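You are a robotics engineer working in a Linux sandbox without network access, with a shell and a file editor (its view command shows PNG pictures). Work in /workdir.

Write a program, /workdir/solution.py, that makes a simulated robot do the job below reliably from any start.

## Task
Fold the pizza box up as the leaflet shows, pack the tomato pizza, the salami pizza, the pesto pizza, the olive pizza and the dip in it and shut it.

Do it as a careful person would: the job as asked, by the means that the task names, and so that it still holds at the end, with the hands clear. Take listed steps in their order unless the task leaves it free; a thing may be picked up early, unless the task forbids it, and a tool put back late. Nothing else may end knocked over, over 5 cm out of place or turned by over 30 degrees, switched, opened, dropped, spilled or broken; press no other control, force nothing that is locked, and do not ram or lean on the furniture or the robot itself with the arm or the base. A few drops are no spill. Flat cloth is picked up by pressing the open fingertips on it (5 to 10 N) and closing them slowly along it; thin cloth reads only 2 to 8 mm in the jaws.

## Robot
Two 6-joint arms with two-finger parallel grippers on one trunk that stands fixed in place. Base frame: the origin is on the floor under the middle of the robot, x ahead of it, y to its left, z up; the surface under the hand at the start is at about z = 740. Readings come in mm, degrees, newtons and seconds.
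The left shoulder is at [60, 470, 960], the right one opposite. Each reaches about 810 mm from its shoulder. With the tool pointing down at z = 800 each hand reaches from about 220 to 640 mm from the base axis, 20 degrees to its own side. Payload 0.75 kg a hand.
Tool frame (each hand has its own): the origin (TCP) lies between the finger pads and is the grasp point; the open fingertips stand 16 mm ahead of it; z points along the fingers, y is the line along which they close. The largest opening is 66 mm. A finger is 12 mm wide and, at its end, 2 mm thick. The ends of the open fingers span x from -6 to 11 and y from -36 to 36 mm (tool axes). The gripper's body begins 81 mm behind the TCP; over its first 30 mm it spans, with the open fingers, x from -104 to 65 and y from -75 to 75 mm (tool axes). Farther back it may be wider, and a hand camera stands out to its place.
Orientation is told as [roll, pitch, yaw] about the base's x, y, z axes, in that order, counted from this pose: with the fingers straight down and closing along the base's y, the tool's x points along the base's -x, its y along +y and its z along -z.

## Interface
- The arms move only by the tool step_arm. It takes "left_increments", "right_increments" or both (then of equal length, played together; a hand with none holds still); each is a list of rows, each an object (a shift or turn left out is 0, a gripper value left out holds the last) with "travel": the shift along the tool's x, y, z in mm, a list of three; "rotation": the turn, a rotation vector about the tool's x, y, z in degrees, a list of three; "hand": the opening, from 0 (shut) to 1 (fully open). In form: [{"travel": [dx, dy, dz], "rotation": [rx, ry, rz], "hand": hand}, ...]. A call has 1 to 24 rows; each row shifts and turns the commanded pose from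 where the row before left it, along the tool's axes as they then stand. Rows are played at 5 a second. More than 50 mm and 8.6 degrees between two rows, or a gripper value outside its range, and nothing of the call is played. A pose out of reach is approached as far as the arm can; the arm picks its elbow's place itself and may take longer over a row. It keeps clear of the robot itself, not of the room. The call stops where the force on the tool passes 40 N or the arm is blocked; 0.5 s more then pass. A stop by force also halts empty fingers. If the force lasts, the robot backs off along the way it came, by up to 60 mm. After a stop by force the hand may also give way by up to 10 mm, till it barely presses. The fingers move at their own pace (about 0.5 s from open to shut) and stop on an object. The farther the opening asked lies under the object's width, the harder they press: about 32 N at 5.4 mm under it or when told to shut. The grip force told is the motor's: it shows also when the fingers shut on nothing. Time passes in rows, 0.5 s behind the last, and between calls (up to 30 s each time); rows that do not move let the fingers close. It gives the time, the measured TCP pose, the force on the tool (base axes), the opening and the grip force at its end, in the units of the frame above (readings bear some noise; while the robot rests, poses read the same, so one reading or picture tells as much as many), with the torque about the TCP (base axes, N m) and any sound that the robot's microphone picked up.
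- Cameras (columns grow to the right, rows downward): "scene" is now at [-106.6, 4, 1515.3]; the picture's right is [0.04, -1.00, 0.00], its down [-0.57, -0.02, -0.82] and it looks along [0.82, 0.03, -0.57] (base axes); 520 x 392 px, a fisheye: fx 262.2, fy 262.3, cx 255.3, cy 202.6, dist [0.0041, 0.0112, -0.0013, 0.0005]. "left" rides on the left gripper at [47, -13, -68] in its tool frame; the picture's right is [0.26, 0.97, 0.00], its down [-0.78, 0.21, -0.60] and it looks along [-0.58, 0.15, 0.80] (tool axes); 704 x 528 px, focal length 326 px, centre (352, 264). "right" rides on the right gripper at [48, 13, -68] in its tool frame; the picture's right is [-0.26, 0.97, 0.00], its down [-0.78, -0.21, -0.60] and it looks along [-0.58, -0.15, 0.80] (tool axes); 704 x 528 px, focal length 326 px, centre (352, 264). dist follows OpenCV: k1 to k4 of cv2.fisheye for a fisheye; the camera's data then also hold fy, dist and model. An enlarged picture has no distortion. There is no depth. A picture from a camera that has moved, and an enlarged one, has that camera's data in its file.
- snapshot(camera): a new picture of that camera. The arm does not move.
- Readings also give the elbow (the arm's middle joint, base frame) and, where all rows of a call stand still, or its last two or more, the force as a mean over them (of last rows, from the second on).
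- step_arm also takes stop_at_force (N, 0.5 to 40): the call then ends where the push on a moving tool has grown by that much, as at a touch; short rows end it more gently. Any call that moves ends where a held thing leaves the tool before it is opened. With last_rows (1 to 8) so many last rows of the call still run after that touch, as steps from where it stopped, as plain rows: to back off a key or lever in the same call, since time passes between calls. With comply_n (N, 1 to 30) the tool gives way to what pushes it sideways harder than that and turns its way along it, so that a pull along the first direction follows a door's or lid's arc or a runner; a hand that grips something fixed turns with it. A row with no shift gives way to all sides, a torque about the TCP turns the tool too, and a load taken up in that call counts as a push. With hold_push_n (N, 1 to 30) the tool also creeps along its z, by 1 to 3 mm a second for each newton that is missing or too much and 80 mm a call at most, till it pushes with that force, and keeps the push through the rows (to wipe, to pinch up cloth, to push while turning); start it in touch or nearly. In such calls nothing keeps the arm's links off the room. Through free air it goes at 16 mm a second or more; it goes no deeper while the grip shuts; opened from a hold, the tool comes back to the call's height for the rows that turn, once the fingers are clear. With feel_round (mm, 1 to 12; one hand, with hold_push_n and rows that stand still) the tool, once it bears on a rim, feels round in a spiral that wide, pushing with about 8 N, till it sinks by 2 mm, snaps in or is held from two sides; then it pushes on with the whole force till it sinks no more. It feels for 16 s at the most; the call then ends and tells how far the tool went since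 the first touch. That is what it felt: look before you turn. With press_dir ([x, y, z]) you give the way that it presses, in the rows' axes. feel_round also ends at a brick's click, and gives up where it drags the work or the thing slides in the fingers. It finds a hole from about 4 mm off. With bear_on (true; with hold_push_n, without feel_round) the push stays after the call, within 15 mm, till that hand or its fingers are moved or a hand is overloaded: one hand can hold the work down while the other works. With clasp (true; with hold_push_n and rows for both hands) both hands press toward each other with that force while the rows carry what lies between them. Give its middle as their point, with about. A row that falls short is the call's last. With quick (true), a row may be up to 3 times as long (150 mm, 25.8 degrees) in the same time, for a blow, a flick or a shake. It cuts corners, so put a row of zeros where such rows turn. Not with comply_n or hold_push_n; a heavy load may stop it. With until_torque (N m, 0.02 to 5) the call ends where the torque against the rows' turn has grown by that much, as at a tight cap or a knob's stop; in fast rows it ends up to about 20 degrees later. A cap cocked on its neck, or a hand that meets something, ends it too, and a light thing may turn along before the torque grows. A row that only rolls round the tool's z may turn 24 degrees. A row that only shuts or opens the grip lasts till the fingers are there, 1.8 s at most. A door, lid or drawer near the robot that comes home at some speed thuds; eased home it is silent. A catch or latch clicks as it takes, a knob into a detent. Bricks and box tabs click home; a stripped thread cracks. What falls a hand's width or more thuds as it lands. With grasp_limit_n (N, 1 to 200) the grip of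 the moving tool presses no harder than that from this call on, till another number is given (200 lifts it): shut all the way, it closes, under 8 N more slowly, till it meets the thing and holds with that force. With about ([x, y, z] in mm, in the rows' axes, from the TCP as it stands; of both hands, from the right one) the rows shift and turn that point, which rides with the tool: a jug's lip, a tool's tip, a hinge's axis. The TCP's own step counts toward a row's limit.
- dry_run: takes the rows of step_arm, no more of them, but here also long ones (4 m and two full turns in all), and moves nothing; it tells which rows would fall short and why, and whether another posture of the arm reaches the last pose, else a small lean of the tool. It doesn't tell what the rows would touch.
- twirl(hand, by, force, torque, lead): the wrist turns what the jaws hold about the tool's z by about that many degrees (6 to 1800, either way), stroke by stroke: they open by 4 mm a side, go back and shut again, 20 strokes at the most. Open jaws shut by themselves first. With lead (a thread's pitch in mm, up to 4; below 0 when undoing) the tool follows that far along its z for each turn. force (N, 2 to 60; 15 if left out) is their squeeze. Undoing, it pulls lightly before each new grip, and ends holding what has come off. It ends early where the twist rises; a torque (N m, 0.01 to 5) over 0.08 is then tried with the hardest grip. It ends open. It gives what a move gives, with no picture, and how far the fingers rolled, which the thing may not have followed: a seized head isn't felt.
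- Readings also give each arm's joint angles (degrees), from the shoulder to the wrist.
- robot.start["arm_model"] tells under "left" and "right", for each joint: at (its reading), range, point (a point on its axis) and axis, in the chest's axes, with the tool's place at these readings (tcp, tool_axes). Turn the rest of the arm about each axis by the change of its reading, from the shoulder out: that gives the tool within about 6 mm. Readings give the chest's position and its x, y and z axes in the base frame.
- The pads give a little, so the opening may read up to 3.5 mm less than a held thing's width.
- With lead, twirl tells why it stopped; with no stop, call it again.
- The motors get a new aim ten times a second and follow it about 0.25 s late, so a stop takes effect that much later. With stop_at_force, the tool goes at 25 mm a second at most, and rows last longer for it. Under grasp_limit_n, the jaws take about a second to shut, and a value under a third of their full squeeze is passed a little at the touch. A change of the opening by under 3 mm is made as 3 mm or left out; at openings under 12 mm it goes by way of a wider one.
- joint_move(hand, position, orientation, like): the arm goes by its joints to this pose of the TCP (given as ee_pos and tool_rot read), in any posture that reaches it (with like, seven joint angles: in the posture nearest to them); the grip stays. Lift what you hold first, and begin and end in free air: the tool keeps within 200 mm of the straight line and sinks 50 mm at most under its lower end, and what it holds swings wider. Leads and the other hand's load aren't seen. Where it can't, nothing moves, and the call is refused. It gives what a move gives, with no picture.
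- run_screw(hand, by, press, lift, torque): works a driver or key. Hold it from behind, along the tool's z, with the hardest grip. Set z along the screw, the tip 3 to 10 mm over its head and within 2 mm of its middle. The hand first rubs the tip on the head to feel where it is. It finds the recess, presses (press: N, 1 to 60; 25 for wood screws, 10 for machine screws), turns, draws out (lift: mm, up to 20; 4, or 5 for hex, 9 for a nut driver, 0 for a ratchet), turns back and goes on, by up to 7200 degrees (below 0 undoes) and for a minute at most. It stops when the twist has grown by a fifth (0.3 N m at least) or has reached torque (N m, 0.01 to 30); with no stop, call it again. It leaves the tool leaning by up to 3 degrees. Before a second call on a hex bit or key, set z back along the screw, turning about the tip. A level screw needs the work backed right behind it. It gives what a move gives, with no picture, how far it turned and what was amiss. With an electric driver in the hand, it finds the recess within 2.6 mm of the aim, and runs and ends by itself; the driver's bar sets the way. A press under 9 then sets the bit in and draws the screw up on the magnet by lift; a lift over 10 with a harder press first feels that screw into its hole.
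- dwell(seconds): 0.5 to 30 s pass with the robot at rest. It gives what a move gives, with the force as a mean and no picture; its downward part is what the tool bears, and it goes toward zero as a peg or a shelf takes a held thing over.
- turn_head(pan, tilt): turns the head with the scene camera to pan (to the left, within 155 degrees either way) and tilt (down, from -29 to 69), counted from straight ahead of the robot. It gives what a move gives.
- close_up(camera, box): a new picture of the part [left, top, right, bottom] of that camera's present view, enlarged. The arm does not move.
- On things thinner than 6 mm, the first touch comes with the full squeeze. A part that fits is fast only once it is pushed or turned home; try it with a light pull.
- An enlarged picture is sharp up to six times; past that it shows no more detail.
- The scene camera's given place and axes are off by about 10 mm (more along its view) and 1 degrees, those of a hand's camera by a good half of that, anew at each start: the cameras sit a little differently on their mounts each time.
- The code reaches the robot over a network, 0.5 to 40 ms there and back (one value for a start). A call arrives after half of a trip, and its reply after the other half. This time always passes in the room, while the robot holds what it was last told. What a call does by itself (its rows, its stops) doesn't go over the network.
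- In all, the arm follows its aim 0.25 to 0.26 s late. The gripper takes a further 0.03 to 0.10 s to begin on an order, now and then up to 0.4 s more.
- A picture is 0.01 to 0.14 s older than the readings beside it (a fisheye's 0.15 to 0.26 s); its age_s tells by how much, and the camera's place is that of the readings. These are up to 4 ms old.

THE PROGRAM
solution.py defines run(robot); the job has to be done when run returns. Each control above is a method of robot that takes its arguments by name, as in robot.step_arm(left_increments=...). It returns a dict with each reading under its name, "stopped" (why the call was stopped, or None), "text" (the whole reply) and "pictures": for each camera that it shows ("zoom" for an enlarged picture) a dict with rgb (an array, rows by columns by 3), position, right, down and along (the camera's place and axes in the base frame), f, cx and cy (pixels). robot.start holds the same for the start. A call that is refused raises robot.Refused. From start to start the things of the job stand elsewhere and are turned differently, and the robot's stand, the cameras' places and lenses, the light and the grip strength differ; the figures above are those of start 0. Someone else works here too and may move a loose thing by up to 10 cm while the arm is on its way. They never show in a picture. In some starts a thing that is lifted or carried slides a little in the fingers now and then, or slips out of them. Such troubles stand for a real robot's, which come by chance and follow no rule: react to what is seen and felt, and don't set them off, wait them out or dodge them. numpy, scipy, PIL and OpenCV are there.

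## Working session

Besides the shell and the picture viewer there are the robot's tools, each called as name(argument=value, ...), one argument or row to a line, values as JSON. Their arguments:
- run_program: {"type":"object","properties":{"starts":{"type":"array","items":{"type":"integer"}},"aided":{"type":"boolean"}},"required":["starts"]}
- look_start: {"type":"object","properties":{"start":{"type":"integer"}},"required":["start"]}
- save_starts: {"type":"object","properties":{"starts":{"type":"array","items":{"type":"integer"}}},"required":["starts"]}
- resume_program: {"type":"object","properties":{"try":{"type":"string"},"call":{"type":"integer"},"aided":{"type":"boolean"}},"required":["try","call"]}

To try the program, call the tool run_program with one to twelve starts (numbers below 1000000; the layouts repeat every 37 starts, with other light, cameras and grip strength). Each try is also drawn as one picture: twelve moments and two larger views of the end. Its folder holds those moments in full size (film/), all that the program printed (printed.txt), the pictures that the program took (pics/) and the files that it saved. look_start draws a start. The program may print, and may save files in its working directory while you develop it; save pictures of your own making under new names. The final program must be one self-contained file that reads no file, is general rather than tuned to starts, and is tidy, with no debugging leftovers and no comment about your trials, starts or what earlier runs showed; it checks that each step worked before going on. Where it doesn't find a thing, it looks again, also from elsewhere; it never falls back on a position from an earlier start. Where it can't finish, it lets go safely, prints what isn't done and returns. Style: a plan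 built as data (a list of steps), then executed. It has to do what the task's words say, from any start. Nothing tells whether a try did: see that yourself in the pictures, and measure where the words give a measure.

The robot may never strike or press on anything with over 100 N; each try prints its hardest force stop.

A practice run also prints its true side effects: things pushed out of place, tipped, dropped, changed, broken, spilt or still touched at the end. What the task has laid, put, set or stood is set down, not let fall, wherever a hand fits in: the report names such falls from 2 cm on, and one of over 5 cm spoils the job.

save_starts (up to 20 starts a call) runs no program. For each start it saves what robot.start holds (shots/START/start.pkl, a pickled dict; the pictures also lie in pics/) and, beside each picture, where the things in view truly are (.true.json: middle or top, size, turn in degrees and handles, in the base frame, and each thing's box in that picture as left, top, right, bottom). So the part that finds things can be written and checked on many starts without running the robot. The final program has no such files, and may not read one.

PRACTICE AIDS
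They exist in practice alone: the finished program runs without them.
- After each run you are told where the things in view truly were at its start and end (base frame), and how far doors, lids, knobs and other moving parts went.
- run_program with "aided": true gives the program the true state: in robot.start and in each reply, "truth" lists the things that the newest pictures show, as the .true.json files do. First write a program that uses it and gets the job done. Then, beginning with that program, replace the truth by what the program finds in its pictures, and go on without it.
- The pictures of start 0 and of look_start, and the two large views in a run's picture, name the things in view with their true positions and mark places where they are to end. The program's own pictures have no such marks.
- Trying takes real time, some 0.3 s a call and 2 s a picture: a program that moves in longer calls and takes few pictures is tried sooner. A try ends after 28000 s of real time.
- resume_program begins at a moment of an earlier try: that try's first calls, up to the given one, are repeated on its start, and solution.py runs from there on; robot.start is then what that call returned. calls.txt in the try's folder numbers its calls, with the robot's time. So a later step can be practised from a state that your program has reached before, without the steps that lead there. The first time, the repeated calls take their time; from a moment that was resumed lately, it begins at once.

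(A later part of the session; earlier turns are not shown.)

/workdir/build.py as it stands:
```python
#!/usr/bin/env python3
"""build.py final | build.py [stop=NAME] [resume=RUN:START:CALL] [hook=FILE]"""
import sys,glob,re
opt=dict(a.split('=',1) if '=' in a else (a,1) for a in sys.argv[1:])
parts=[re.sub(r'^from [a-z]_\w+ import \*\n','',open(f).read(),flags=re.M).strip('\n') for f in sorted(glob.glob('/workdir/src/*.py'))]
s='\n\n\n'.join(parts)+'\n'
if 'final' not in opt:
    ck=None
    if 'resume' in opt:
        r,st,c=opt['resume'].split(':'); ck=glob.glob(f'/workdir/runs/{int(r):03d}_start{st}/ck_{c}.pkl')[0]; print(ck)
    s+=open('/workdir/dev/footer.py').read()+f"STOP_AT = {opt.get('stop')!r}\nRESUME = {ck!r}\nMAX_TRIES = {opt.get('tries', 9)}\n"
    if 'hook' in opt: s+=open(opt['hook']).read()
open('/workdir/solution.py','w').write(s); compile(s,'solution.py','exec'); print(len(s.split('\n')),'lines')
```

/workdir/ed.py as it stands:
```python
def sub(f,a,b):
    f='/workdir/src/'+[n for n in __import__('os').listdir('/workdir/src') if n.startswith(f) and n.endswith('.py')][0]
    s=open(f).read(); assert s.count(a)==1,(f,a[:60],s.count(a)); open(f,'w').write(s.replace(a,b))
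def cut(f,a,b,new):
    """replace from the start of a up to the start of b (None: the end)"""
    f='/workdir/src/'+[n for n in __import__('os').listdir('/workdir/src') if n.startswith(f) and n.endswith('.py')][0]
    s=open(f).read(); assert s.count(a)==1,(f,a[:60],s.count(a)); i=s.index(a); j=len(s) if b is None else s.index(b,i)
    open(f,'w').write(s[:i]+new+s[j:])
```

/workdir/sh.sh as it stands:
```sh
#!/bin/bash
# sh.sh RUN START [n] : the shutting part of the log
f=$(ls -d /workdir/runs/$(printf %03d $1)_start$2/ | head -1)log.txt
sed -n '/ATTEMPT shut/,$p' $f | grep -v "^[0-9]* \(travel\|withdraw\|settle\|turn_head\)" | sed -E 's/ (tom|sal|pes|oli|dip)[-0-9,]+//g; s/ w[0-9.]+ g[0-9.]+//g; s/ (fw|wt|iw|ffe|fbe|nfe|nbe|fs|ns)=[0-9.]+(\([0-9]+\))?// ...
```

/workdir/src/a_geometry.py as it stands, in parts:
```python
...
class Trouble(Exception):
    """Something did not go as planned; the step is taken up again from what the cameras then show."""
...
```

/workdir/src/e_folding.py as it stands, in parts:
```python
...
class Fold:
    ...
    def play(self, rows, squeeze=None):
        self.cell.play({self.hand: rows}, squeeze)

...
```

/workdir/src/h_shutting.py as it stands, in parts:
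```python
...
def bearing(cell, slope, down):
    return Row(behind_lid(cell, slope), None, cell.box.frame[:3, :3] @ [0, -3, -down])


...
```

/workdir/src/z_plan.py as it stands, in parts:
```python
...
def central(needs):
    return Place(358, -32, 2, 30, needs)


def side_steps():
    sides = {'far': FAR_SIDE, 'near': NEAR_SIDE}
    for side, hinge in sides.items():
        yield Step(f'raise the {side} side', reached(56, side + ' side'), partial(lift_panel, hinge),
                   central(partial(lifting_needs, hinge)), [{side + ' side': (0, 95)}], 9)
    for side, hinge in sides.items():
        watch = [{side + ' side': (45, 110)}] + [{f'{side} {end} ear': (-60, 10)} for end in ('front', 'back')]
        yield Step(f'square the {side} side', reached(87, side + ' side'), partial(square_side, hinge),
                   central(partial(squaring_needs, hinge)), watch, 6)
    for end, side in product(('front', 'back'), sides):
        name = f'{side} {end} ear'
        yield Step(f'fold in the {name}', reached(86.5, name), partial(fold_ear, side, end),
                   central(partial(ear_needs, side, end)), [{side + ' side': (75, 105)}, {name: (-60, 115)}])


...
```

```bash
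cd /workdir && ./sh.sh 108 19 40
```

```text
898 ==== ATTEMPT shut the box bw=35 flap=47 fwg=95 nwg=93 box341,-35,741,3,0
901 LOOK [338.8 -34.2 740. ] 3.5 d[-2.2  0.8] 0.5 m342/0 rms0.33 bw=31.7(35) lid=2.9(-1)
902 approach_lid r:e[-0.4 -1.5 -1.2] F[-2. -1. 15.] 
903 approach_lid l:e[-0.8  1.1  1.9] F[-1.  1.  1.]  
905 swing_lid l:e[-0.7  2.4  0.6] F[-2.  3.  0.] bw=89 lid=5 
906 swing_lid l:e[ 1.6 -0.2  1.4] F[-3.  4.  2.] bw=90 lid=63 
907 swing_lid r:e[ 3.7  0.2 -0.1] F[ 2.  2. -3.] 
908 turn_flap_in r:e[2.5 1.  0.3] F[ 0. -1. -3.] box341,-36,741,3,0 
912 turn_flap_in l:e[ 1.3 -1.7  1.1] F[0. 2. 1.] r:e[ 0.6 -0.2 -0.3] F[-2. -4.  2.] flap=65 
913 turn_flap_in l:e[ 1.4 -1.9  1.5] F[-0.  4.  2.] r:e[ 1.1 -1.9 -0.9] F[-1. -5.  1.] flap=94 
914 turn_flap_in l:e[ 1.6 -0.7  2.2] F[-2.  5.  3.] r:e[ 0.9  0.9 -0. ] F[ 1. -2.  2.] bw=88 lid=70 flap=96 
915 tuck_flap l:e[ 1.4 -2.1  4.4] F[-4.  6. 15.] r:e[ 1.  -1.7 -3. ] F[ 3. -3. -3.] bw=90 
916 tuck_flap l:e[ 1.6 -1.1  4.8] F[-0.  3.  8.] r:e[ 1.  -1.4 -1.4] F[ 0. -2. -1.] bw=90 lid=73 flap=99 
917 tuck_flap l:e[-1.1  4.  -5.2] F[-1.  2.  3.] r:e[ 2.8 -0.2 -0.9] F[ 2. -0.  2.] bw=87 lid=89 flap=90 box341,-33,741,4,0 
918 tuck_flap l:e[-2.   0.2 -4.2] F[ 2. -3. -1.]  
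919 shut r:e[2.9 0.5 0.6] F[ 3.  2. -1.] 
920 shut r:e[-0.3 -0.3  0.7] F[-2. -2.  0.]  
921 shut r:e[-1.7 -2.6 -6.2] F[1. 0. 7.] lid=94 flap=85 
922 shut  
923 shut l:e[-1.3 -1.   0.7] F[ 2. -3. -2.]  
924 unpin r:e[1.3 0.6 3. ] F[-1. -0. -2.]  
931 LOOK [338.  -32.4 740. ] 4.1 d[-3.   0.6] 0.1 m285/36 rms0.34 bw=88.5(87) lid=90.7(94) flap=58.1(85)
931 ==== RESULT 898 shut the box bw=89(87) lid=91(94) flap=58(85) ok t115
931 END bw=87 lid=94 flap=85 fwg=94 nwg=93 box341,-33,741,4,0
```

```bash
cd /workdir && cat > hook_tuckfail.py <<'EOF'
_tuck, _cnt = tuck_flap, [0]
def tuck_flap(cell):
    _cnt[0] += 1
    if _cnt[0] == 1:
        cell.play({'left': [bearing(cell, 162, 4)] * 2})
        raise Trouble('test')
    _tuck(cell)
EOF
./build.py resume=107:19:898 hook=hook_tuckfail.py
```

```text
/workdir/runs/107_start19/ck_898.pkl
2323 lines
```

resume_program(
  try="107_start19",
  call=898,
  aided=true,
)

```text
start 19: the program ran to its end; ended at 1626 s after 60 calls; force stops 0; side effects: none; picture: runs/109_start19/film.png
truly, at the start (base frame, mm): pizza box middle [331.0, -119.0, 741.0], turned 13.0 degrees; tomato pizza middle [536.0, 141.0, 759.0], turned -84.0 degrees; pizza box inside top [331.0, -118.0, 743.0], turned 13.0 degrees; salami pizza middle [541.0, 43.0, 759.0], turned -89.0 degrees; pesto pizza middle [546.0, -55.0, 759.0], turned -85.0 degrees; olive pizza middle [550.0, -153.0, 759.0], turned -90.0 degrees; dip middle [555.0, -244.0, 763.0], turned -87.0 degrees; pizza box right lid wing middle [380.0, 129.0, 741.0], turned to 0.0 degrees (shut 90.0, open 0.0); pizza box lid middle [282.0, 104.0, 741.0], turned to 0.0 degrees (shut 90.0, open 0.0); pizza box right back ear middle [415.0, 18.0, 741.0], turned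 to 0.0 degrees (shut 90.0, open 0.0); pizza box back wall middle [306.0, -5.0, 741.0], turned to -0.0 degrees (shut 90.0, open 0.0); pizza box front wall middle [357.0, -233.0, 741.0], turned to -0.0 degrees (shut 90.0, open 0.0); pizza box wall top middle [363.0, -261.0, 741.0], turned to -0.0 degrees (shut 90.0, open 0.0); pizza box inner wall middle [369.0, -288.0, 741.0], turned to 0.0 degrees (shut 90.0, open 0.0); pizza box lid flap middle [259.0, 208.0, 741.0], turned to 0.0 degrees (shut 90.0, open 0.0); pizza box left front ear middle [248.0, -258.0, 741.0], turned to -0.0 degrees (shut 90.0, open 0.0)
truly, at the end (base frame, mm): pizza box middle [341.0, -36.0, 741.0], turned 3.0 degrees; pizza box wall top middle [346.0, -125.0, 792.0], turned to 83.6 degrees (shut 90.0, open 0.0); battery barrel middle [298.0, -497.0, 783.0], turned -90.0 degrees; pizza box front wall middle [346.0, -128.0, 767.0], turned to 89.5 degrees (shut 90.0, open 0.0); microphone handle middle [418.0, -507.0, 792.0], turned -90.0 degrees; pizza box left front ear middle [289.0, -128.0, 767.0], turned to 89.6 degrees (shut 90.0, open 0.0); pizza box inner wall middle [346.0, -121.0, 768.0], turned to 95.5 degrees (shut 90.0, open 0.0); pizza box lid flap middle [345.0, -116.0, 764.0], turned to 85.2 degrees (shut 90.0, open 0.0); cell holder middle [298.0, -537.0, 753.0], turned -90.0 degrees; pizza box lid middle [341.0, -29.0, 788.0], turned to 94.5 degrees (shut 90.0, open 0.0); pizza box left side middle [254.0, -41.0, 767.0], turned to 89.6 degrees (shut 90.0, open 0.0); pizza box left lid wing middle [260.0, -36.0, 769.0], turned to 92.7 degrees (shut 90.0, open 0.0); pizza box right side middle [428.0, -32.0, 767.0], turned to 89.6 degrees (shut 90.0, open 0.0); pizza box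 right lid wing middle [421.0, -28.0, 769.0], turned to 94.1 degrees (shut 90.0, open 0.0); six-sided ring middle [448.0, -592.0, 744.0], turned -90.0 degrees; pizza box back wall middle [336.0, 56.0, 767.0], turned to 87.6 degrees (shut 90.0, open 0.0)
truly, parts that move: pizza box right lid wing turns from 90 (shut) to 0 (open) degrees: 0 at the start, 0 to 94.7 on the way, 94.1 at the end; pizza box lid turns from 90 (shut) to 0 (open) degrees: 0 at the start, -0.6 to 94.6 on the way, 94.5 at the end; pizza box right back ear turns from 90 (shut) to 0 (open) degrees: 0 at the start, 0 to 90.1 on the way, 89.6 at the end; pizza box back wall turns from 90 (shut) to 0 (open) degrees: -0 at the start, -0 to 90.5 on the way, 87.6 at the end; pizza box front wall turns from 90 (shut) to 0 (open) degrees: -0 at the start, -0 to 90.5 on the way, 89.5 at the end; pizza box wall top turns from 90 (shut) to 0 (open) degrees: -0 at the start, -0 to 83.8 on the way, 83.6 at the end; pizza box inner wall turns from 90 (shut) to 0 (open) degrees: 0 at the start, 0 to 95.5 on the way, 95.5 at the end; pizza box lid flap turns from 90 (shut) to 0 (open) degrees: 0 at the start, 0 to 97.5 on the way, 85.2 at the end
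shut the box: test
calls 958 first not done: None
```

```bash
cd /workdir && ./sh.sh 109 19 60 | tail -42
```

```text
898 ==== ATTEMPT shut the box bw=35 flap=47 fwg=95 nwg=93 box341,-35,741,3,0
901 LOOK [338.7 -34.1 740. ] 3.5 d[-2.3  0.9] 0.5 m341/0 rms0.32 bw=31.7(35) lid=2.9(-1)
902 approach_lid r:e[-1.4 -0.8 -0.5] F[-2. -2. 14.] 
903 approach_lid l:e[-0.7  1.3  2.2] F[-2. -0.  1.] 
905 swing_lid l:e[-0.7  1.9 -0. ] F[-1.  2.  1.] bw=89 lid=5 
906 swing_lid l:e[ 1.6 -0.1  1.3] F[-2.  4.  2.] bw=90 lid=63 
907 swing_lid r:e[3.4 0.8 0.9] F[ 2.  2. -2.] 
908 turn_flap_in r:e[2.7 0.9 0.4] F[-1. -0. -2.]  
912 turn_flap_in l:e[ 1.8 -2.5  1.6] F[1. 3. 2.] r:e[ 1.2 -1.2 -1.1] F[-2. -4.  2.] flap=62 
913 turn_flap_in l:e[ 1.9 -2.6  2.1] F[-2.  5.  5.] r:e[ 1.7 -2.8 -2.1] F[-2. -6.  0.] lid=63 flap=92 box341,-37,741,3,0 
914 turn_flap_in l:e[ 1.6 -0.5  3.1] F[-2.  5.  3.] r:e[ 1.2  0.1 -0.3] F[ 1. -2.  1.] bw=88 lid=68 flap=95 
915 tuck_flap l:e[ 1.5 -1.6  4.1] F[-2.  5.  8.] bw=90 lid=67 flap=97 
916 let_lid_back r:e[1.1 0.6 0.2] F[ 3.  2. -2.] bw=89 lid=74 flap=52 
917 let_lid_back l:e[   5.8 -114.6  -27.8] F[ 2. -1. -3.] bw=68 lid=51 box341,-38,741,3,0 
918 let_lid_back l:e[-1.4  0.5 -0. ] F[ 1. -0.  1.] bw=49 lid=40 
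925 LOOK [338.3 -36.2 740. ] 3.6 d[-2.7  1.8] 0.6 m477/14 rms0.36 bw=48.7(49) lid=40.8(40) flap=50.8(52)
925 ==== RESULT 898 shut the box bw=49(49) lid=41(40) flap=51(52)  t94
925 ==== ATTEMPT shut the box bw=49 lid=40 flap=52 fwg=95 nwg=93 box341,-38,741,3,0
929 LOOK [338.6 -36.2 740. ] 3.5 d[-2.4  1.8] 0.5 m306/0 rms0.27
930 approach_lid r:e[-0.5 -0.6 -0.1] F[-2. -2. 12.] box341,-37,741,3,0 
931 approach_lid l:e[-0.6  0.3  0.2] F[-1.  1.  1.]  
932 swing_lid l:e[ 0.4  0.6 -0. ] F[-2.  3.  2.] bw=75 lid=51 
933 swing_lid l:e[-0.2  0.4  0.7] F[-0.  2.  2.] bw=90 lid=63 
934 swing_lid r:e[0.7 1.8 0.7] F[ 3.  1. -3.] 
935 turn_flap_in r:e[ 1.5 -1.5  0.7] F[ 0.  1. -2.]  
939 turn_flap_in l:e[ 0.1 -1.6  1.5] F[-2.  4.  2.] r:e[ 0.8 -1.4  0.1] F[-2. -4.  1.] flap=66 box341,-38,741,3,0 
940 turn_flap_in l:e[ 0.3 -2.   2.1] F[-1.  4.  4.] r:e[ 1.1 -3.2 -1. ] F[-2. -5. -1.] flap=91 
941 turn_flap_in l:e[ 0.2 -0.7  3.1] F[-2.  4.  2.] r:e[ 1.  -0.2  0.2] F[ 0. -2.  1.] bw=89 lid=68 flap=95 
942 tuck_flap l:e[ 0.3 -1.4  3.7] F[-1.  4. 12.] r:e[-0.1 -3.3 -4.3] F[-0. -4. -3.] lid=70 
943 tuck_flap l:e[ 0.4 -0.3  4.9] F[0. 5. 9.] r:e[-1.2 -2.9 -2.1] F[-1. -2. -1.] lid=73 flap=98 box342,-38,741,3,0 
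944 tuck_flap l:e[-1.8  3.5 -4.9] F[ 2. -0.  2.] r:e[ 1.5 -1.3  3. ] F[ 1. -1.  2.] bw=87 lid=89 flap=90 box341,-36,741,3,0 
945 tuck_flap l:e[-4.   2.7 -5.5] F[ 3. -4. -2.]  
946 shut r:e[1.  0.3 1.5] F[ 2.  2. -2.]  
947 shut r:e[-1.1 -3.1 -2. ] F[-2. -2. -0.]  
948 shut r:e[-1.4 -3.1 -6.3] F[-0. -1.  8.] lid=94 flap=85 
949 shut  
950 shut l:e[-0.1 -1.8 -1.4] F[ 2. -3. -1.]  
951 unpin r:e[ 0.1 -0.5  1.4] F[-0. -0. -2.]  
958 LOOK [338.2 -35.4 740. ] 3.4 d[-2.8  0.6] 0.4 m311/35 rms0.37 bw=88.5(87) lid=90.3(94) flap=59.1(85)
958 ==== RESULT 925 shut the box bw=89(87) lid=90(94) flap=59(85) ok t204
958 END bw=87 lid=94 flap=85 fwg=94 nwg=93 box341,-36,741,3,0
```

```bash
cd /workdir && sed -n 175,345p src/e_folding.py
```

```text
        return self.frame() @ tool_at(R, [-behind, 0, z], low_tip(R, -self.hinge.sense * width / 2))

    def push(self, inward, down):
        return self.frame()[:3, :3] @ [-inward, 0, -down]

    def play(self, rows, squeeze=None):
        self.cell.play({self.hand: rows}, squeeze)

    def outer_face(self, behind, angle, share=1.0):
        """A point of the panel's outer face, seen from the pinning fingertip."""
        strip = self.hinge.strip
        return [behind, -1.5] + strip * ray(angle / 2) + (share * self.hinge.length - strip) * ray(angle) + 1.5 * ray(angle - 90)

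    def opening(self, behind, angle, roll):
        """The opening that holds the panel at this angle."""
        edge, normal = self.outer_face(behind, angle), ray(angle - 90)
        width = edge @ ray(roll) - 0.087 * (edge @ ray(roll + 90))
        if angle > roll + 60:
            width = max(width, edge @ normal / (ray(roll) @ normal))
        return min(width, OPEN)

    def feel_card(self, behind, roll):
        """The card's height is where the pinning fingertip has come to rest."""
        tip = TIP - [0, self.hinge.sense * self.arm.width / 2, 0]
        dz = apply(self.arm.tool(), tip)[2] - apply(self.by_pin(behind, roll, self.arm.width), tip)[2]
        self.sunk += dz
        self.arm.aimed = self.arm.joints(up(self.arm.goal, dz))

    def bear_down(self, behind, roll):
        self.feel_card(behind, roll)
        self.play([Row(self.by_pin(behind, roll, self.arm.width), None, self.push(1, 23))])
        self.feel_card(behind, roll)

    def come_down(self, behind, roll, width):
        self.cell.travel(self.hand, self.by_pin(behind, roll, width, 70), width)
        self.cell.confirm(self.hand)
        self.cell.move(self.hand, [self.by_pin(behind, roll, width, 9)], within=1.5)
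        self.play([Row(self.by_pin(behind, roll, width, 4)), Row(self.by_pin(behind, roll, width), None, self.push(0, 8))])

    def hold(self, seconds):
        """The longer a crease is held, the less it springs back."""
        self.play([Row(self.arm.goal)])
        self.cell.wait(seconds)

    def let_go(self, behind, roll, width):
        """The pinning finger eases off before the jaws open, and they are told late, for they are quicker than the arm."""
        path = [(roll, w) for w in span(width, OPEN, 8)] + [(r, OPEN) for r in span(roll, 20, 7)[1:]]
        jaws = [None, None] + [w for _, w in path[1:]]
        self.play([Row(self.by_pin(behind, r, w), jaw, self.push(0, 4)) for (r, w), jaw in zip(path, jaws)], squeeze=200)
        self.cell.move(self.hand, [up(self.arm.tool(), 6), back(self.arm.tool(), 70)])

    def roll_edge(self, behind, rolls, per_call, least):
        """With the panel's cut edge pressed against the lifting finger, the hand rolls about the pinning fingertip."""
        for i in range(0, len(rolls), per_call):
            part = rolls[i:i + per_call]
            self.play([Row(self.by_pin(behind, r, self.arm.width), self.arm.width - 7, self.push(2, 23)) for r in part], squeeze=11)
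            self.feel_card(behind, part[-1])
            if self.arm.width < least or (self.arm.squeeze < 2 and i > per_call):
                break
        else:
            self.hold(3)
        self.let_go(behind, part[-1], self.arm.width)

    def pry(self):
        """Gets a panel off the table: a fingertip is set on the table beside its edge and bites on it."""
        shut, wide = self.hinge.bite, min(self.hinge.bite + 7, OPEN)
        tilt, bite = -atand(5, wide), -atand(3, shut)
        self.cell.travel(self.hand, self.by_lifter(tilt, wide, 4, 45), wide)
        self.cell.confirm(self.hand)
        self.cell.move(self.hand, [self.by_lifter(tilt, wide, 4, 6)], mm=12, within=1.5)
        rows = [Row(self.by_lifter(tilt, wide, x, z), None, self.push(0, f)) for x, z, f in ((4, 2, 0), (4, 0.5, 1), (1.5, 0.5, 2), (-1.5, 0.5, 2))]
        rows += [Row(self.by_lifter(tilt, w, -1.5, 0.5), w, self.push(1, 3)) for w in span(wide, shut, 3)[1:]]
        self.play(rows + [Row(self.by_lifter(bite, shut, -1.5, 0.5), None, self.push(1, f)) for f in (4, 8)], squeeze=11)
        T = inv(self.frame()) @ self.arm.tool()
        behind = -apply(T, low_tip(T, -self.hinge.sense * self.arm.width / 2))[0]
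        self.bear_down(behind, bite)
        self.roll_edge(behind, [bite, -1, *range(2, 40, 3)], 2, self.hinge.length - 6)

    def lift_edge(self):
        """Takes a panel that already stands off the table farther up by its edge."""
        width = self.opening(8, self.angle, 0)
        self.come_down(8, 0, min(width + 8, OPEN))
        self.bear_down(8, 0)
        self.play([Row(self.by_pin(8, 0, w), w, self.push(1, 23)) for w in span(self.arm.width, width + 1, 4)[1:]], squeeze=11)
        self.feel_card(8, 0)
        self.roll_edge(8, list(span(0, MOST_ROLL, 4)), 3, 0.6 * self.hinge.length)

    def stroke(self, behind, roll_at, top, seconds):
        """The lifting finger pushes the panel's face over to `top`, while the hand rolls as `roll_at` tells."""
        path = [(roll_at(a), self.opening(behind, a, roll_at(a))) for a in span(self.angle - 3, top, 6)]
        roll, width = path[0]
        self.come_down(behind, roll, min(width + 8, OPEN))
        self.feel_card(behind, roll)
        path = [(roll, w) for w in span(min(width + 8, OPEN), width, 8)[1:]] + path
        jaws = [None] + [w for _, w in path]
        rows = [(r, w, jaw) for (r, w), jaw in zip(path + path[-1:], jaws)]
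        for i in range(0, len(rows), 4):
            self.play([Row(self.by_pin(behind, r, w), jaw, self.push(0, 20)) for r, w, jaw in rows[i:i + 4]], squeeze=200)
            self.feel_card(behind, rows[i:i + 4][-1][0])
        self.hold(seconds)
        self.let_go(behind, *path[-1])

    def sweep(self):
        """A stroke that keeps the fingertip at the panel's edge, for a panel that still leans far out."""
        height = max(self.outer_face(9, self.angle - 3)[1], 0)

        def roll_at(angle):
            edge = self.outer_face(9, angle)
            return min(atand(edge[1], edge[0]) - np.degrees(np.arcsin(min(height / norm(edge), 0.9))), MOST_ROLL)

        self.stroke(9, roll_at, min(self.angle + 76, 120), 4)

    def pressing_point(self):
        return min(46, 60 - self.outer_face(0, max(self.angle, 55))[0])

    def press(self, top):
        """A stroke that lays the standing panel far over the floor. At its end the hand rolls back, so that friction holds the card."""
        def roll_at(angle):
            return min(0.9 * (angle - self.angle + 3), np.interp(angle, [132, 160], [MOST_ROLL, 29]))

        self.stroke(self.pressing_point(), roll_at, top, 7)


def lift_panel(hinge, cell):
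    """One go at raising a panel from the table, in the way that suits its angle."""
    fold = Fold(cell, hinge)
    (fold.pry if fold.angle < 8 else fold.lift_edge if fold.angle < 32 else fold.sweep)()


def lifting_needs(hinge, cell):
    fold = Fold(cell, hinge)
    lowest = fold.by_lifter(-4.5, OPEN, 3, 0.5) if fold.angle < 8 else fold.by_pin(8, 0, OPEN)
    return [(hinge.hand, [lowest, fold.by_pin(9, 20, OPEN)], OPEN), (hinge.hand, [fold.by_pin(9, MOST_ROLL, 45)], 45)]


def square_side(hinge, cell):
    """A side that still leans far out leaves the pinning finger too short a lever for the whole way."""
    fold, name = Fold(cell, hinge), hinge.creases[0]
    if fold.angle < 73:
        return fold.press(138)
    top = overbend(cell, name, 158, 90, 168)
    fold.press(top)
    cell.notes[name] = top


def squaring_needs(hinge, cell):
    fold = Fold(cell, hinge)
    behind = fold.pressing_point()
    return [(hinge.hand, [fold.by_pin(behind, 0, OPEN), fold.by_pin(behind, 20, OPEN)], OPEN), (hinge.hand, [fold.by_pin(behind, MOST_ROLL, 20)], 20)]


# ---------------------------------------------------------------------------- folding card that stands free

def bend(cell, hand, at, name, top, squeeze):
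    """Takes a panel by its faces, turns it to `top` and goes back with it. at(angle) is the tool's pose for an angle."""
    now, rest = cell.box.angles[name], max(rest_after(top), cell.box.angles[name])
    cell.travel(hand, back(at(now), 50), 24)
    cell.move(hand, [at(now)], within=1.5)
    for rows in ([Row(at(now), 0)], [Row(at(a)) for a in span(now, top, 7)[1:]]):
        cell.play({hand: rows}, squeeze)
        if not 1 < cell.arms[hand].width < 9:
            raise Trouble(f'the {name} is not in the fingers')
    cell.wait(6)
    cell.play({hand: [Row(at(a)) for a in span(top, rest, 7)[1:]] + [Row(at(rest), 18)] * 3}, squeeze=200)
    cell.move(hand, [back(at(rest), 50)])
    cell.box, cell.felt = cell.box.folded({name: rest}), [name]


def easiest(cell, hand, options, angles):
    """Of several maps from an angle to the tool's pose, the one that leaves the most to spare."""
    return max(options, key=lambda at: min(cell.ease(hand, [back(at(angles[0]), 50), *map(at, angles)], 24), 12))
```

```bash
cd /workdir && cat fin.py; python3 fin.py 107 | cut -c1-330; for s in 2 6 8 13 14 15 16 17 18 19; do grep -h "force on\|blocked" runs/107_start$s/log.txt | cut -c1-200 | sed "s/^/$s: /"; done
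```

```text
#!/usr/bin/env python3
"""fin.py RUN : per start, the attempts per step, the food's last true places in the box and the end state"""
import sys,glob,re,numpy as np,collections
for d in sorted(glob.glob(f'/workdir/runs/{int(sys.argv[1]):03d}_start*'),key=lambda d:int(d.split('start')[-1])):
    L=open(d+'/log.txt').read().split('\n'); print('==',d.split('/')[-1],open(d+'/printed.txt').read().strip().replace('\n',' / ')[:700])
    n=collections.Counter(re.sub(r' (?:[a-z]+=|box\d).*','',l.split('ATTEMPT ')[1]).strip() for l in L if 'ATTEMPT' in l)
    print('   repeats:',', '.join(f"{k.replace('the ','')} x{v}" for k,v in n.items() if v>1))
    sh=[l for l in L if 'ATTEMPT shut' in l]
    if sh:
        g=lambda k:[float(x) for x in re.search(k+r'(-?\d+,-?\d+,-?\d+,-?\d+,-?\d+)',sh[0]).group(1).split(',')]
        b=g(' box'); a=np.radians(b[3]); R=np.array([[np.cos(a),np.sin(a)],[-np.sin(a),np.cos(a)]]); out=[]
        head='\n'.join(L[:L.index(sh[0])])
        for k in ('tom','sal','pes','oli','dip'):
            m=re.findall(' '+k+r'(-?\d+,-?\d+,-?\d+,-?\d+,-?\d+)',head)
            if m: f=[float(x) for x in m[-1].split(',')]; p=R@(np.array(f[:2])-b[:2]); out.append(f'{k} {p[0]:.0f},{p[1]:.0f} z{f[2]:.0f} y{(f[3]-b[3])%180-90:.0f} t{f[4]:.0f}')
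        print('  ',' | '.join(out))
    print('  ',[l for l in L if ' END ' in l][-1:] )
== 107_start2 raise the near side: stopped in row 4 (right hand): the force on the tool passed its limit at 41 N (the readings are from after the stop); the commanded pose is now the measured one / shut the box: the flap does not go in / shut the box: stopped in row 5 (left hand): the force on the tool passed its limit at 40 N (
   repeats: raise far side x4, raise near side x4, square far side x2, square near side x3, shut box x4
   tom 45,53 z752 y0 t0 | sal -44,52 z752 y0 t0 | pes 44,-39 z752 y1 t0 | oli -45,-43 z752 y1 t0 | dip -4,4 z756 y31 t0
   ['1164 END fw=90 wt=83 iw=96 bw=85 lid=76 flap=33 fs=89 ffe=90 fbe=90 fwg=88 ns=90 nfe=90 nbe=90 nwg=90 box345,-67,741,3,0']
== 107_start6 shut the box: the flap does not go in / calls 1099 first not done: None
   repeats: raise far side x7, raise near side x4, square far side x3, square near side x3, fold in near wing x2, shut box x2
   tom 45,51 z752 y0 t0 | sal -44,51 z752 y0 t0 | pes 46,-40 z752 y0 t0 | oli -44,-45 z752 y1 t0 | dip -1,5 z756 y27 t0
   ['1099 END fw=90 wt=83 iw=96 bw=90 lid=92 flap=89 fs=89 ffe=90 fbe=90 fwg=88 ns=90 nfe=90 nbe=90 nwg=96 box344,-59,741,1,0']
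== 107_start8 raise the near side: stopped in row 2 (right hand): the force on the tool passed its limit at 44 N (the readings are from after the stop); the commanded pose is now the measured one / shut the box: the flap does not go in / calls 1015 first not done: None
   repeats: raise far side x5, raise near side x4, square far side x2, square near side x2, fold in far wing x2, pack salami pizza x2, shut box x2
   tom 45,52 z752 y1 t0 | sal -44,53 z752 y0 t0 | pes -44,-48 z752 y0 t0 | oli 45,-44 z752 y0 t0 | dip -1,3 z756 y85 t0
   ['1015 END fw=90 wt=82 iw=98 bw=87 lid=94 flap=86 fs=90 ffe=90 fbe=90 fwg=102 ns=89 nfe=90 nbe=89 nwg=92 box350,-67,741,2,0']
== 107_start13 shut the box: the flap does not go in / calls 1022 first not done: None
   repeats: raise far side x5, raise near side x3, square far side x2, square near side x2, fold in far wing x2, pack pesto pizza x2, shut box x2
   tom 46,52 z752 y0 t0 | sal -43,52 z752 y0 t0 | pes 45,-43 z752 y0 t0 | oli -43,-45 z752 y1 t0 | dip 1,5 z756 y32 t0
   ['1022 END fw=90 wt=84 iw=95 bw=88 lid=94 flap=86 fs=90 ffe=90 fbe=91 fwg=92 ns=89 nfe=90 nbe=90 nwg=90 box349,-68,741,0,0']
== 107_start14 raise the near side: stopped in row 4 (right hand): the force on the tool passed its limit at 42 N (the readings are from after the stop); the commanded pose is now the measured one / raise the near side: stopped in row 4 (right hand): the force on the tool passed its limit at 42 N (the readings are from after the
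   repeats: raise far side x4, raise near side x5, square far side x2, square near side x2, fold in far wing x2, pack salami pizza x2, pack pesto pizza x2, shut box x3
   tom 44,56 z752 y0 t0 | sal -44,50 z752 y0 t0 | pes 44,-42 z752 y1 t0 | oli -42,-44 z752 y0 t0 | dip 0,6 z756 y28 t0
   ['1175 END fw=90 wt=81 iw=98 bw=48 lid=39 flap=82 fs=89 ffe=90 fbe=89 fwg=95 ns=89 nfe=90 nbe=89 nwg=95 box299,147,741,-22,0']
== 107_start15 raise the far side: stopped in row 3 (right hand): the force on the tool passed its limit at 40 N (the readings are from after the stop); the commanded pose is now the measured one / shut the box: the flap does not go in / calls 972 first not done: None
   repeats: raise far side x5, raise near side x3, square far side x2, square near side x2, fold in near wing x2, shut box x2
   tom 42,52 z752 y1 t0 | sal -45,53 z752 y0 t0 | pes 46,-45 z752 y1 t0 | oli -44,-46 z752 y2 t0 | dip -1,2 z756 y74 t0
   ['972 END fw=90 wt=82 iw=97 bw=90 lid=92 flap=88 fs=89 ffe=90 fbe=90 fwg=90 ns=90 nfe=90 nbe=90 nwg=93 box346,-69,741,2,0']
== 107_start16 shut the box: the flap does not go in / shut the box: the box is not to be seen / calls 1054 first not done: shut the box
   repeats: raise far side x4, raise near side x3, square far side x2, square near side x2, fold in near wing x3
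   tom 45,53 z752 y-1 t0 | sal -42,53 z752 y-1 t0 | pes 43,-42 z752 y-1 t0 | oli -44,-42 z752 y1 t0 | dip -1,5 z756 y59 t0
   ['1054 END fw=89 wt=86 iw=93 bw=49 lid=38 flap=75 fs=90 ffe=90 fbe=88 fwg=94 ns=90 nfe=90 nbe=89 nwg=94 box304,177,741,-29,0']
== 107_start17 shut the box: the flap does not go in / calls 954 first not done: None
   repeats: raise far side x4, raise near side x3, square far side x2, square near side x4, fold in far wing x2, shut box x2
   tom 45,51 z752 y1 t0 | sal -44,-43 z752 y3 t0 | pes 43,-44 z752 y0 t0 | oli -45,48 z752 y-1 t0 | dip -1,4 z756 y-88 t0
   ['954 END fw=90 wt=84 iw=95 bw=87 lid=92 flap=87 fs=90 ffe=90 fbe=90 fwg=96 ns=90 nfe=90 nbe=90 nwg=88 box334,-62,741,2,0']
== 107_start18 raise the near side: stopped in row 2 (right hand): the force on the tool passed its limit at 40 N (the readings are from after the stop); the commanded pose is now the measured one / raise the near side: stopped in row 4 (right hand): the force on the tool passed its limit at 45 N (the readings are from after the
   repeats: raise far side x4, raise near side x4, square far side x2, square near side x2, fold in far wing x2, shut box x4
   tom 44,51 z752 y1 t0 | sal -44,-46 z752 y0 t0 | pes 44,-44 z752 y-1 t0 | oli -45,51 z752 y0 t0 | dip -3,3 z756 y-25 t0
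   ['1094 END fw=90 wt=84 iw=96 bw=88 lid=94 flap=86 fs=90 ffe=90 fbe=90 fwg=97 ns=89 nfe=90 nbe=90 nwg=92 box345,-48,741,4,0']
== 107_start19 shut the box: the flap does not go in / shut the box: the box is not to be seen / calls 951 first not done: shut the box
   repeats: raise far side x4, raise near side x3, square far side x2, square near side x2, fold in far wing x2, fold in near wing x2
   tom 45,51 z752 y1 t0 | sal -44,53 z752 y-1 t0 | pes -45,-48 z752 y1 t0 | oli 44,-44 z752 y0 t0 | dip -1,3 z756 y39 t0
   ['951 END fw=90 wt=84 iw=95 bw=46 lid=37 flap=77 fs=89 ffe=90 fbe=89 fwg=94 ns=90 nfe=90 nbe=89 nwg=93 box305,206,741,-36,0']
2: 267 stroke r:e[-8.   0.5 10.1] F[2. 1. 1.] w39.2 g0.3 ns=64 box384,-10,741,6,0 stopped in row 4 (right hand): the force on the tool passed its limit at 41 N (the readings are from after the stop); th
2: 1101 swing_lid l:e[15.8  9.8 26.6] F[0. 1. 0.] w53.8 g0.1 bw=64 lid=60 fbe=111 fwg=85 nbe=114 box354,-69,741,1,0 tom403,-32,752,-81,0 sal302,-36,752,-99,0 pes399,-105,752,-88,0 oli307,-110,752,-89,0 d
8: 290 stroke r:e[-6.3  0.6  9.6] F[1. 0. 4.] w39.1 g1.6 ns=62 box395,-20,741,9,0 stopped in row 2 (right hand): the force on the tool passed its limit at 44 N (the readings are from after the stop); th
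14: 267 stroke r:e[-6.3  1.3 10.9] F[ 2.  1. -1.] w38.0 g0.1 ns=61 box393,-20,742,13,0 stopped in row 4 (right hand): the force on the tool passed its limit at 42 N (the readings are from after the stop);
14: 289 stroke r:e[-5.3  0.3  9.7] F[6. 6. 6.] w33.1 g7.1 ns=74 box399,-17,742,13,0 stopped in row 4 (right hand): the force on the tool passed its limit at 42 N (the readings are from after the stop); th
15: 111 come_down r:e[-0.2 -0.4 -0.8] F[-2. -1. -1.] w62.7 g0.1  stopped in row 3 (right hand): the force on the tool passed its limit at 40 N (the readings are from after the stop); th
18: 212 let_go r:e[8.9 1.2 4.1] F[0. 2. 4.] w44.8 g0.2 fw=1 ns=19 box389,-47,742,7,0 stopped in row 2 (right hand): the force on the tool passed its limit at 40 N (the readings are from after the stop); t
18: 288 stroke r:e[-6.9 -0.8  9.3] F[3. 2. 8.] w34.1 g7.7 ns=74 box384,-47,741,6,0 stopped in row 4 (right hand): the force on the tool passed its limit at 45 N (the readings are from after the stop); th
```

```bash
cd /workdir && for p in "2 258 269" "14 259 291" "18 280 290" "13 0 0"; do set -- $p; echo "== $1"; if [ $2 = 0 ]; then grep -n "ATTEMPT raise the near" runs/107_start$1/log.txt | tail -1; sed -n '/ATTEMPT raise the near/,/ATTEMPT square/p' runs/107_start$1/log.txt | grep "stroke\|RESULT\|come_down" | tail -9 | cut -c1-120; else awk -v a=$2 -v b=$3 '$1>=a && $1<=b' runs/107_start$1/log.txt | grep -v "travel\|withdraw\|settle" | cut -c1-120; fi; done; echo; grep "RESULT.*raise the far" runs/107_start6/log.txt; grep "RESULT.*square" runs/107_start17/log.txt runs/107_start6/log.txt | cut -c1-150
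```

```text
== 2
258 LOOK [378.8 -12.3 740. ] 5.3 d[1.8 0.7] 0.3 m560/0 rms0.32
259 come_down r:e[-3.7 -0.9 -0.3] F[0. 2. 1.] w58.0 g0.2  
263 come_down r:e[-1.9 -0.4 -0.9] F[-0. -1. 21.] w57.4 g0.1  
264 stroke r:e[-2.1 -0.5 -0.2] F[-4. -6. 24.] w48.7 g0.0  
265 stroke r:e[-2.8 -0.5  0.2] F[-6. -6. 26.] w47.6 g0.0 ns=54 
266 stroke r:e[-3.  -0.1  1. ] F[-5. -5. 27.] w44.5 g7.4 ns=74 
267 stroke r:e[-8.   0.5 10.1] F[2. 1. 1.] w39.2 g0.3 ns=64 box384,-10,741,6,0 stopped in row 4 (right hand): the force 
268 back_out r:e[-3.4 -0.7 -8. ] F[-3. -4. -0.] w65.5 g0.1 ns=38 box383,-11,742,6,0 
== 14
259 come_down r:e[-0.7 -0.9  2.3] F[-0.  1.  2.] w58.0 g0.0  
261 come_down r:e[-0.7 -1.2 -0.6] F[-1. -3. 14.] w58.0 g0.1  
262 stroke r:e[-1.  -1.2 -0. ] F[-4. -7. 24.] w49.7 g0.1  
263 stroke r:e[-1.8 -1.6  0.5] F[-5. -8. 26.] w48.8 g0.0 ns=53 box384,-25,741,12,0 
264 stroke r:e[-3.4  0.2  1.1] F[1. 2. 7.] w43.6 g0.1 ns=66 box388,-22,741,13,0 stopped in row 4 (right hand): the held 
265 stroke r:e[-3.5  0.2  1.1] F[0. 1. 6.] w43.7 g0.1  stopped in row 1 (right hand): the held thing left the tool; the 
266 stroke r:e[-3.2  0.1  1. ] F[-6. -5. 23.] w43.7 g0.1 ns=64 box388,-22,742,13,0 
267 stroke r:e[-6.3  1.3 10.9] F[ 2.  1. -1.] w38.0 g0.1 ns=61 box393,-20,742,13,0 stopped in row 4 (right hand): the fo
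268 back_out r:e[-3.6 -2.1 -5.9] F[-4. -4.  0.] w65.9 g0.1 ns=38 box392,-21,742,12,0 
279 LOOK [395.4 -21.4 740. ] 11.7 d[ 3.4 -0.4] -0.3 m797/0 rms0.45 ns=34.4(38)
279 ==== RESULT 255 raise the near side ns=34(38)  t769
279 ==== ATTEMPT raise the near side fs=65 ns=38 box392,-21,742,12,0
282 LOOK [396.1 -21.5 740. ] 11.8 d[ 4.1 -0.5] -0.2 m502/0 rms0.28 ns=33.9(38)
283 come_down r:e[1.6 0.7 0.3] F[-0.  2.  2.] w58.0 g0.1  
285 come_down r:e[-0.4 -0.4 -0.5] F[-2. -2. 16.] w57.6 g0.0  
286 stroke r:e[-1.  -0.6 -0.1] F[-4. -6. 24.] w50.0 g0.0 box391,-21,742,12,0 
287 stroke r:e[-1.6 -0.7  0.7] F[-7. -8. 27.] w48.8 g0.2 ns=54 box392,-21,741,12,0 
288 stroke r:e[-1.9 -0.6  0.2] F[-2. -3. 25.] w42.3 g0.1 ns=69 box397,-18,742,13,0 
289 stroke r:e[-5.3  0.3  9.7] F[6. 6. 6.] w33.1 g7.1 ns=74 box399,-17,742,13,0 stopped in row 4 (right hand): the force
290 back_out r:e[-3.2 -1.9 -7.1] F[-4. -5.  1.] w65.5 g0.2 ns=39 box398,-18,742,13,0 
== 18
280 LOOK [374.7 -52.  740. ] 5.0 d[-3.3 -2. ] -1.0 m469/0 rms0.31
281 come_down r:e[ 0.6 -1.2  0.2] F[0. 1. 1.] w58.6 g0.1  
282 come_down r:e[ 0.1 -2.4 -1.1] F[-1. -3. 16.] w58.2 g0.0  
283 stroke r:e[-0.5 -2.3  0.1] F[-5. -8. 25.] w49.6 g0.0 ns=36 box377,-50,742,6,0 
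284 stroke r:e[-1.4 -2.5  0.4] F[-6. -8. 26.] w48.8 g0.1 ns=54 box377,-50,741,6,0 
285 stroke r:e[-2.3 -2.   1.4] F[2. 0. 8.] w44.5 g1.6 ns=75 stopped in row 4 (right hand): the held thing left the tool;
286 stroke r:e[-2.3 -2.   1.5] F[3. 1. 4.] w44.5 g1.6  stopped in row 1 (right hand): the held thing left the tool; the 
287 stroke r:e[-2.2 -2.   1.1] F[-4. -5. 26.] w44.5 g1.3 box377,-50,742,6,0 
288 stroke r:e[-6.9 -0.8  9.3] F[3. 2. 8.] w34.1 g7.7 ns=74 box384,-47,741,6,0 stopped in row 4 (right hand): the force 
289 back_out r:e[-2.6 -1.6 -6.6] F[-4. -3.  0.] w65.9 g0.0 ns=41 box383,-48,742,6,0 
== 13
235:279 ==== ATTEMPT raise the near side fs=62 ns=35 box382,-30,742,8,0
283 come_down r:e[-1.2  1.  -1.6] F[1. 1. 1.] w58.0 g0.1  
287 come_down r:e[-1.1 -0.  -0.3] F[-2. -2. 16.] w57.6 g0.0  
288 stroke r:e[-1.1  0.  -0.6] F[-4. -7. 25.] w48.9 g0.0  
289 stroke r:e[-1.9 -0.3  0.2] F[-5. -6. 26.] w47.5 g0.0 ns=55 box382,-30,741,8,0 
290 stroke r:e[-2.1  0.   0.8] F[-6. -9. 26.] w43.9 g1.1 ns=76 
291 stroke r:e[-5.9  0.1  1.3] F[ 0. -0.  8.] w29.2 g0.0 ns=93 box384,-29,741,8,0 stopped in row 4 (right hand): the hel
292 stroke r:e[-4.3  0.8  0.7] F[-6. -2. 22.] w28.1 g0.0 ns=94 box385,-28,742,8,0 
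293 stroke r:e[-2.2  1.  -1. ] F[-5. -2. 22.] w18.1 g0.1 ns=107 
308 ==== RESULT 279 raise the near side ns=58(62) ok t835

86 ==== RESULT 67 raise the far side fs=0(0)  t257
102 ==== RESULT 86 raise the far side fs=1(0)  t296
121 ==== RESULT 102 raise the far side fs=7(7)  t343
147 ==== RESULT 121 raise the far side fs=22(22)  t414
170 ==== RESULT 147 raise the far side fs=35(35)  t481
192 ==== RESULT 170 raise the far side fs=43(42)  t544
214 ==== RESULT 192 raise the far side fs=64(64) ok t604
runs/107_start17/log.txt:296 ==== RESULT 260 square the far side fs=80(80) ffe=-1(-1) fbe=-1(-1)  t856
runs/107_start17/log.txt:315 ==== RESULT 296 square the far side fs=87(87) ffe=-12(-12) fbe=-12(-12) ok t909
runs/107_start17/log.txt:334 ==== RESULT 315 square the near side ns=70(74) nfe=0(-1) nbe=0(-1)  t958
runs/107_start17/log.txt:353 ==== RESULT 334 square the near side ns=76(80) nfe=-1(-1) nbe=0(-1)  t1017
runs/107_start17/log.txt:372 ==== RESULT 353 square the near side ns=86(90) nfe=-22(-23) nbe=-21(-23)  t1073
runs/107_start17/log.txt:393 ==== RESULT 372 square the near side ns=95(94) nfe=-39(-38) nbe=-38(-38) ok t1128
runs/107_start6/log.txt:378 ==== RESULT 344 square the far side fs=70(70) ffe=1(-1) fbe=-1(-1)  t1013
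runs/107_start6/log.txt:399 ==== RESULT 378 square the far side fs=77(77) ffe=0(-1) fbe=-1(-1)  t1060
runs/107_start6/log.txt:421 ==== RESULT 399 square the far side fs=88(88) ffe=-13(-12) fbe=-12(-12) ok t1115
runs/107_start6/log.txt:457 ==== RESULT 421 square the near side ns=72(71) nfe=-1(-1) nbe=-1(-1)  t1212
runs/107_start6/log.txt:477 ==== RESULT 457 square the near side ns=79(78) nfe=-2(-1) nbe=-1(-1)  t1270
runs/107_start6/log.txt:512 ==== RESULT 477 square the near side ns=90(90) nfe=-22(-22) nbe=-21(-22) ok t1367
```

```bash
cd /workdir && python3 - <<'EOF'
from ed import *
sub('z',"[{side + ' side': (0, 95)}], 9)","[{side + ' side': (0, 95)}], 12)")
sub('z',"central(partial(squaring_needs, hinge)), watch, 6)","central(partial(squaring_needs, hinge)), watch, 8)")
EOF
./build.py
```

```text
2316 lines
```

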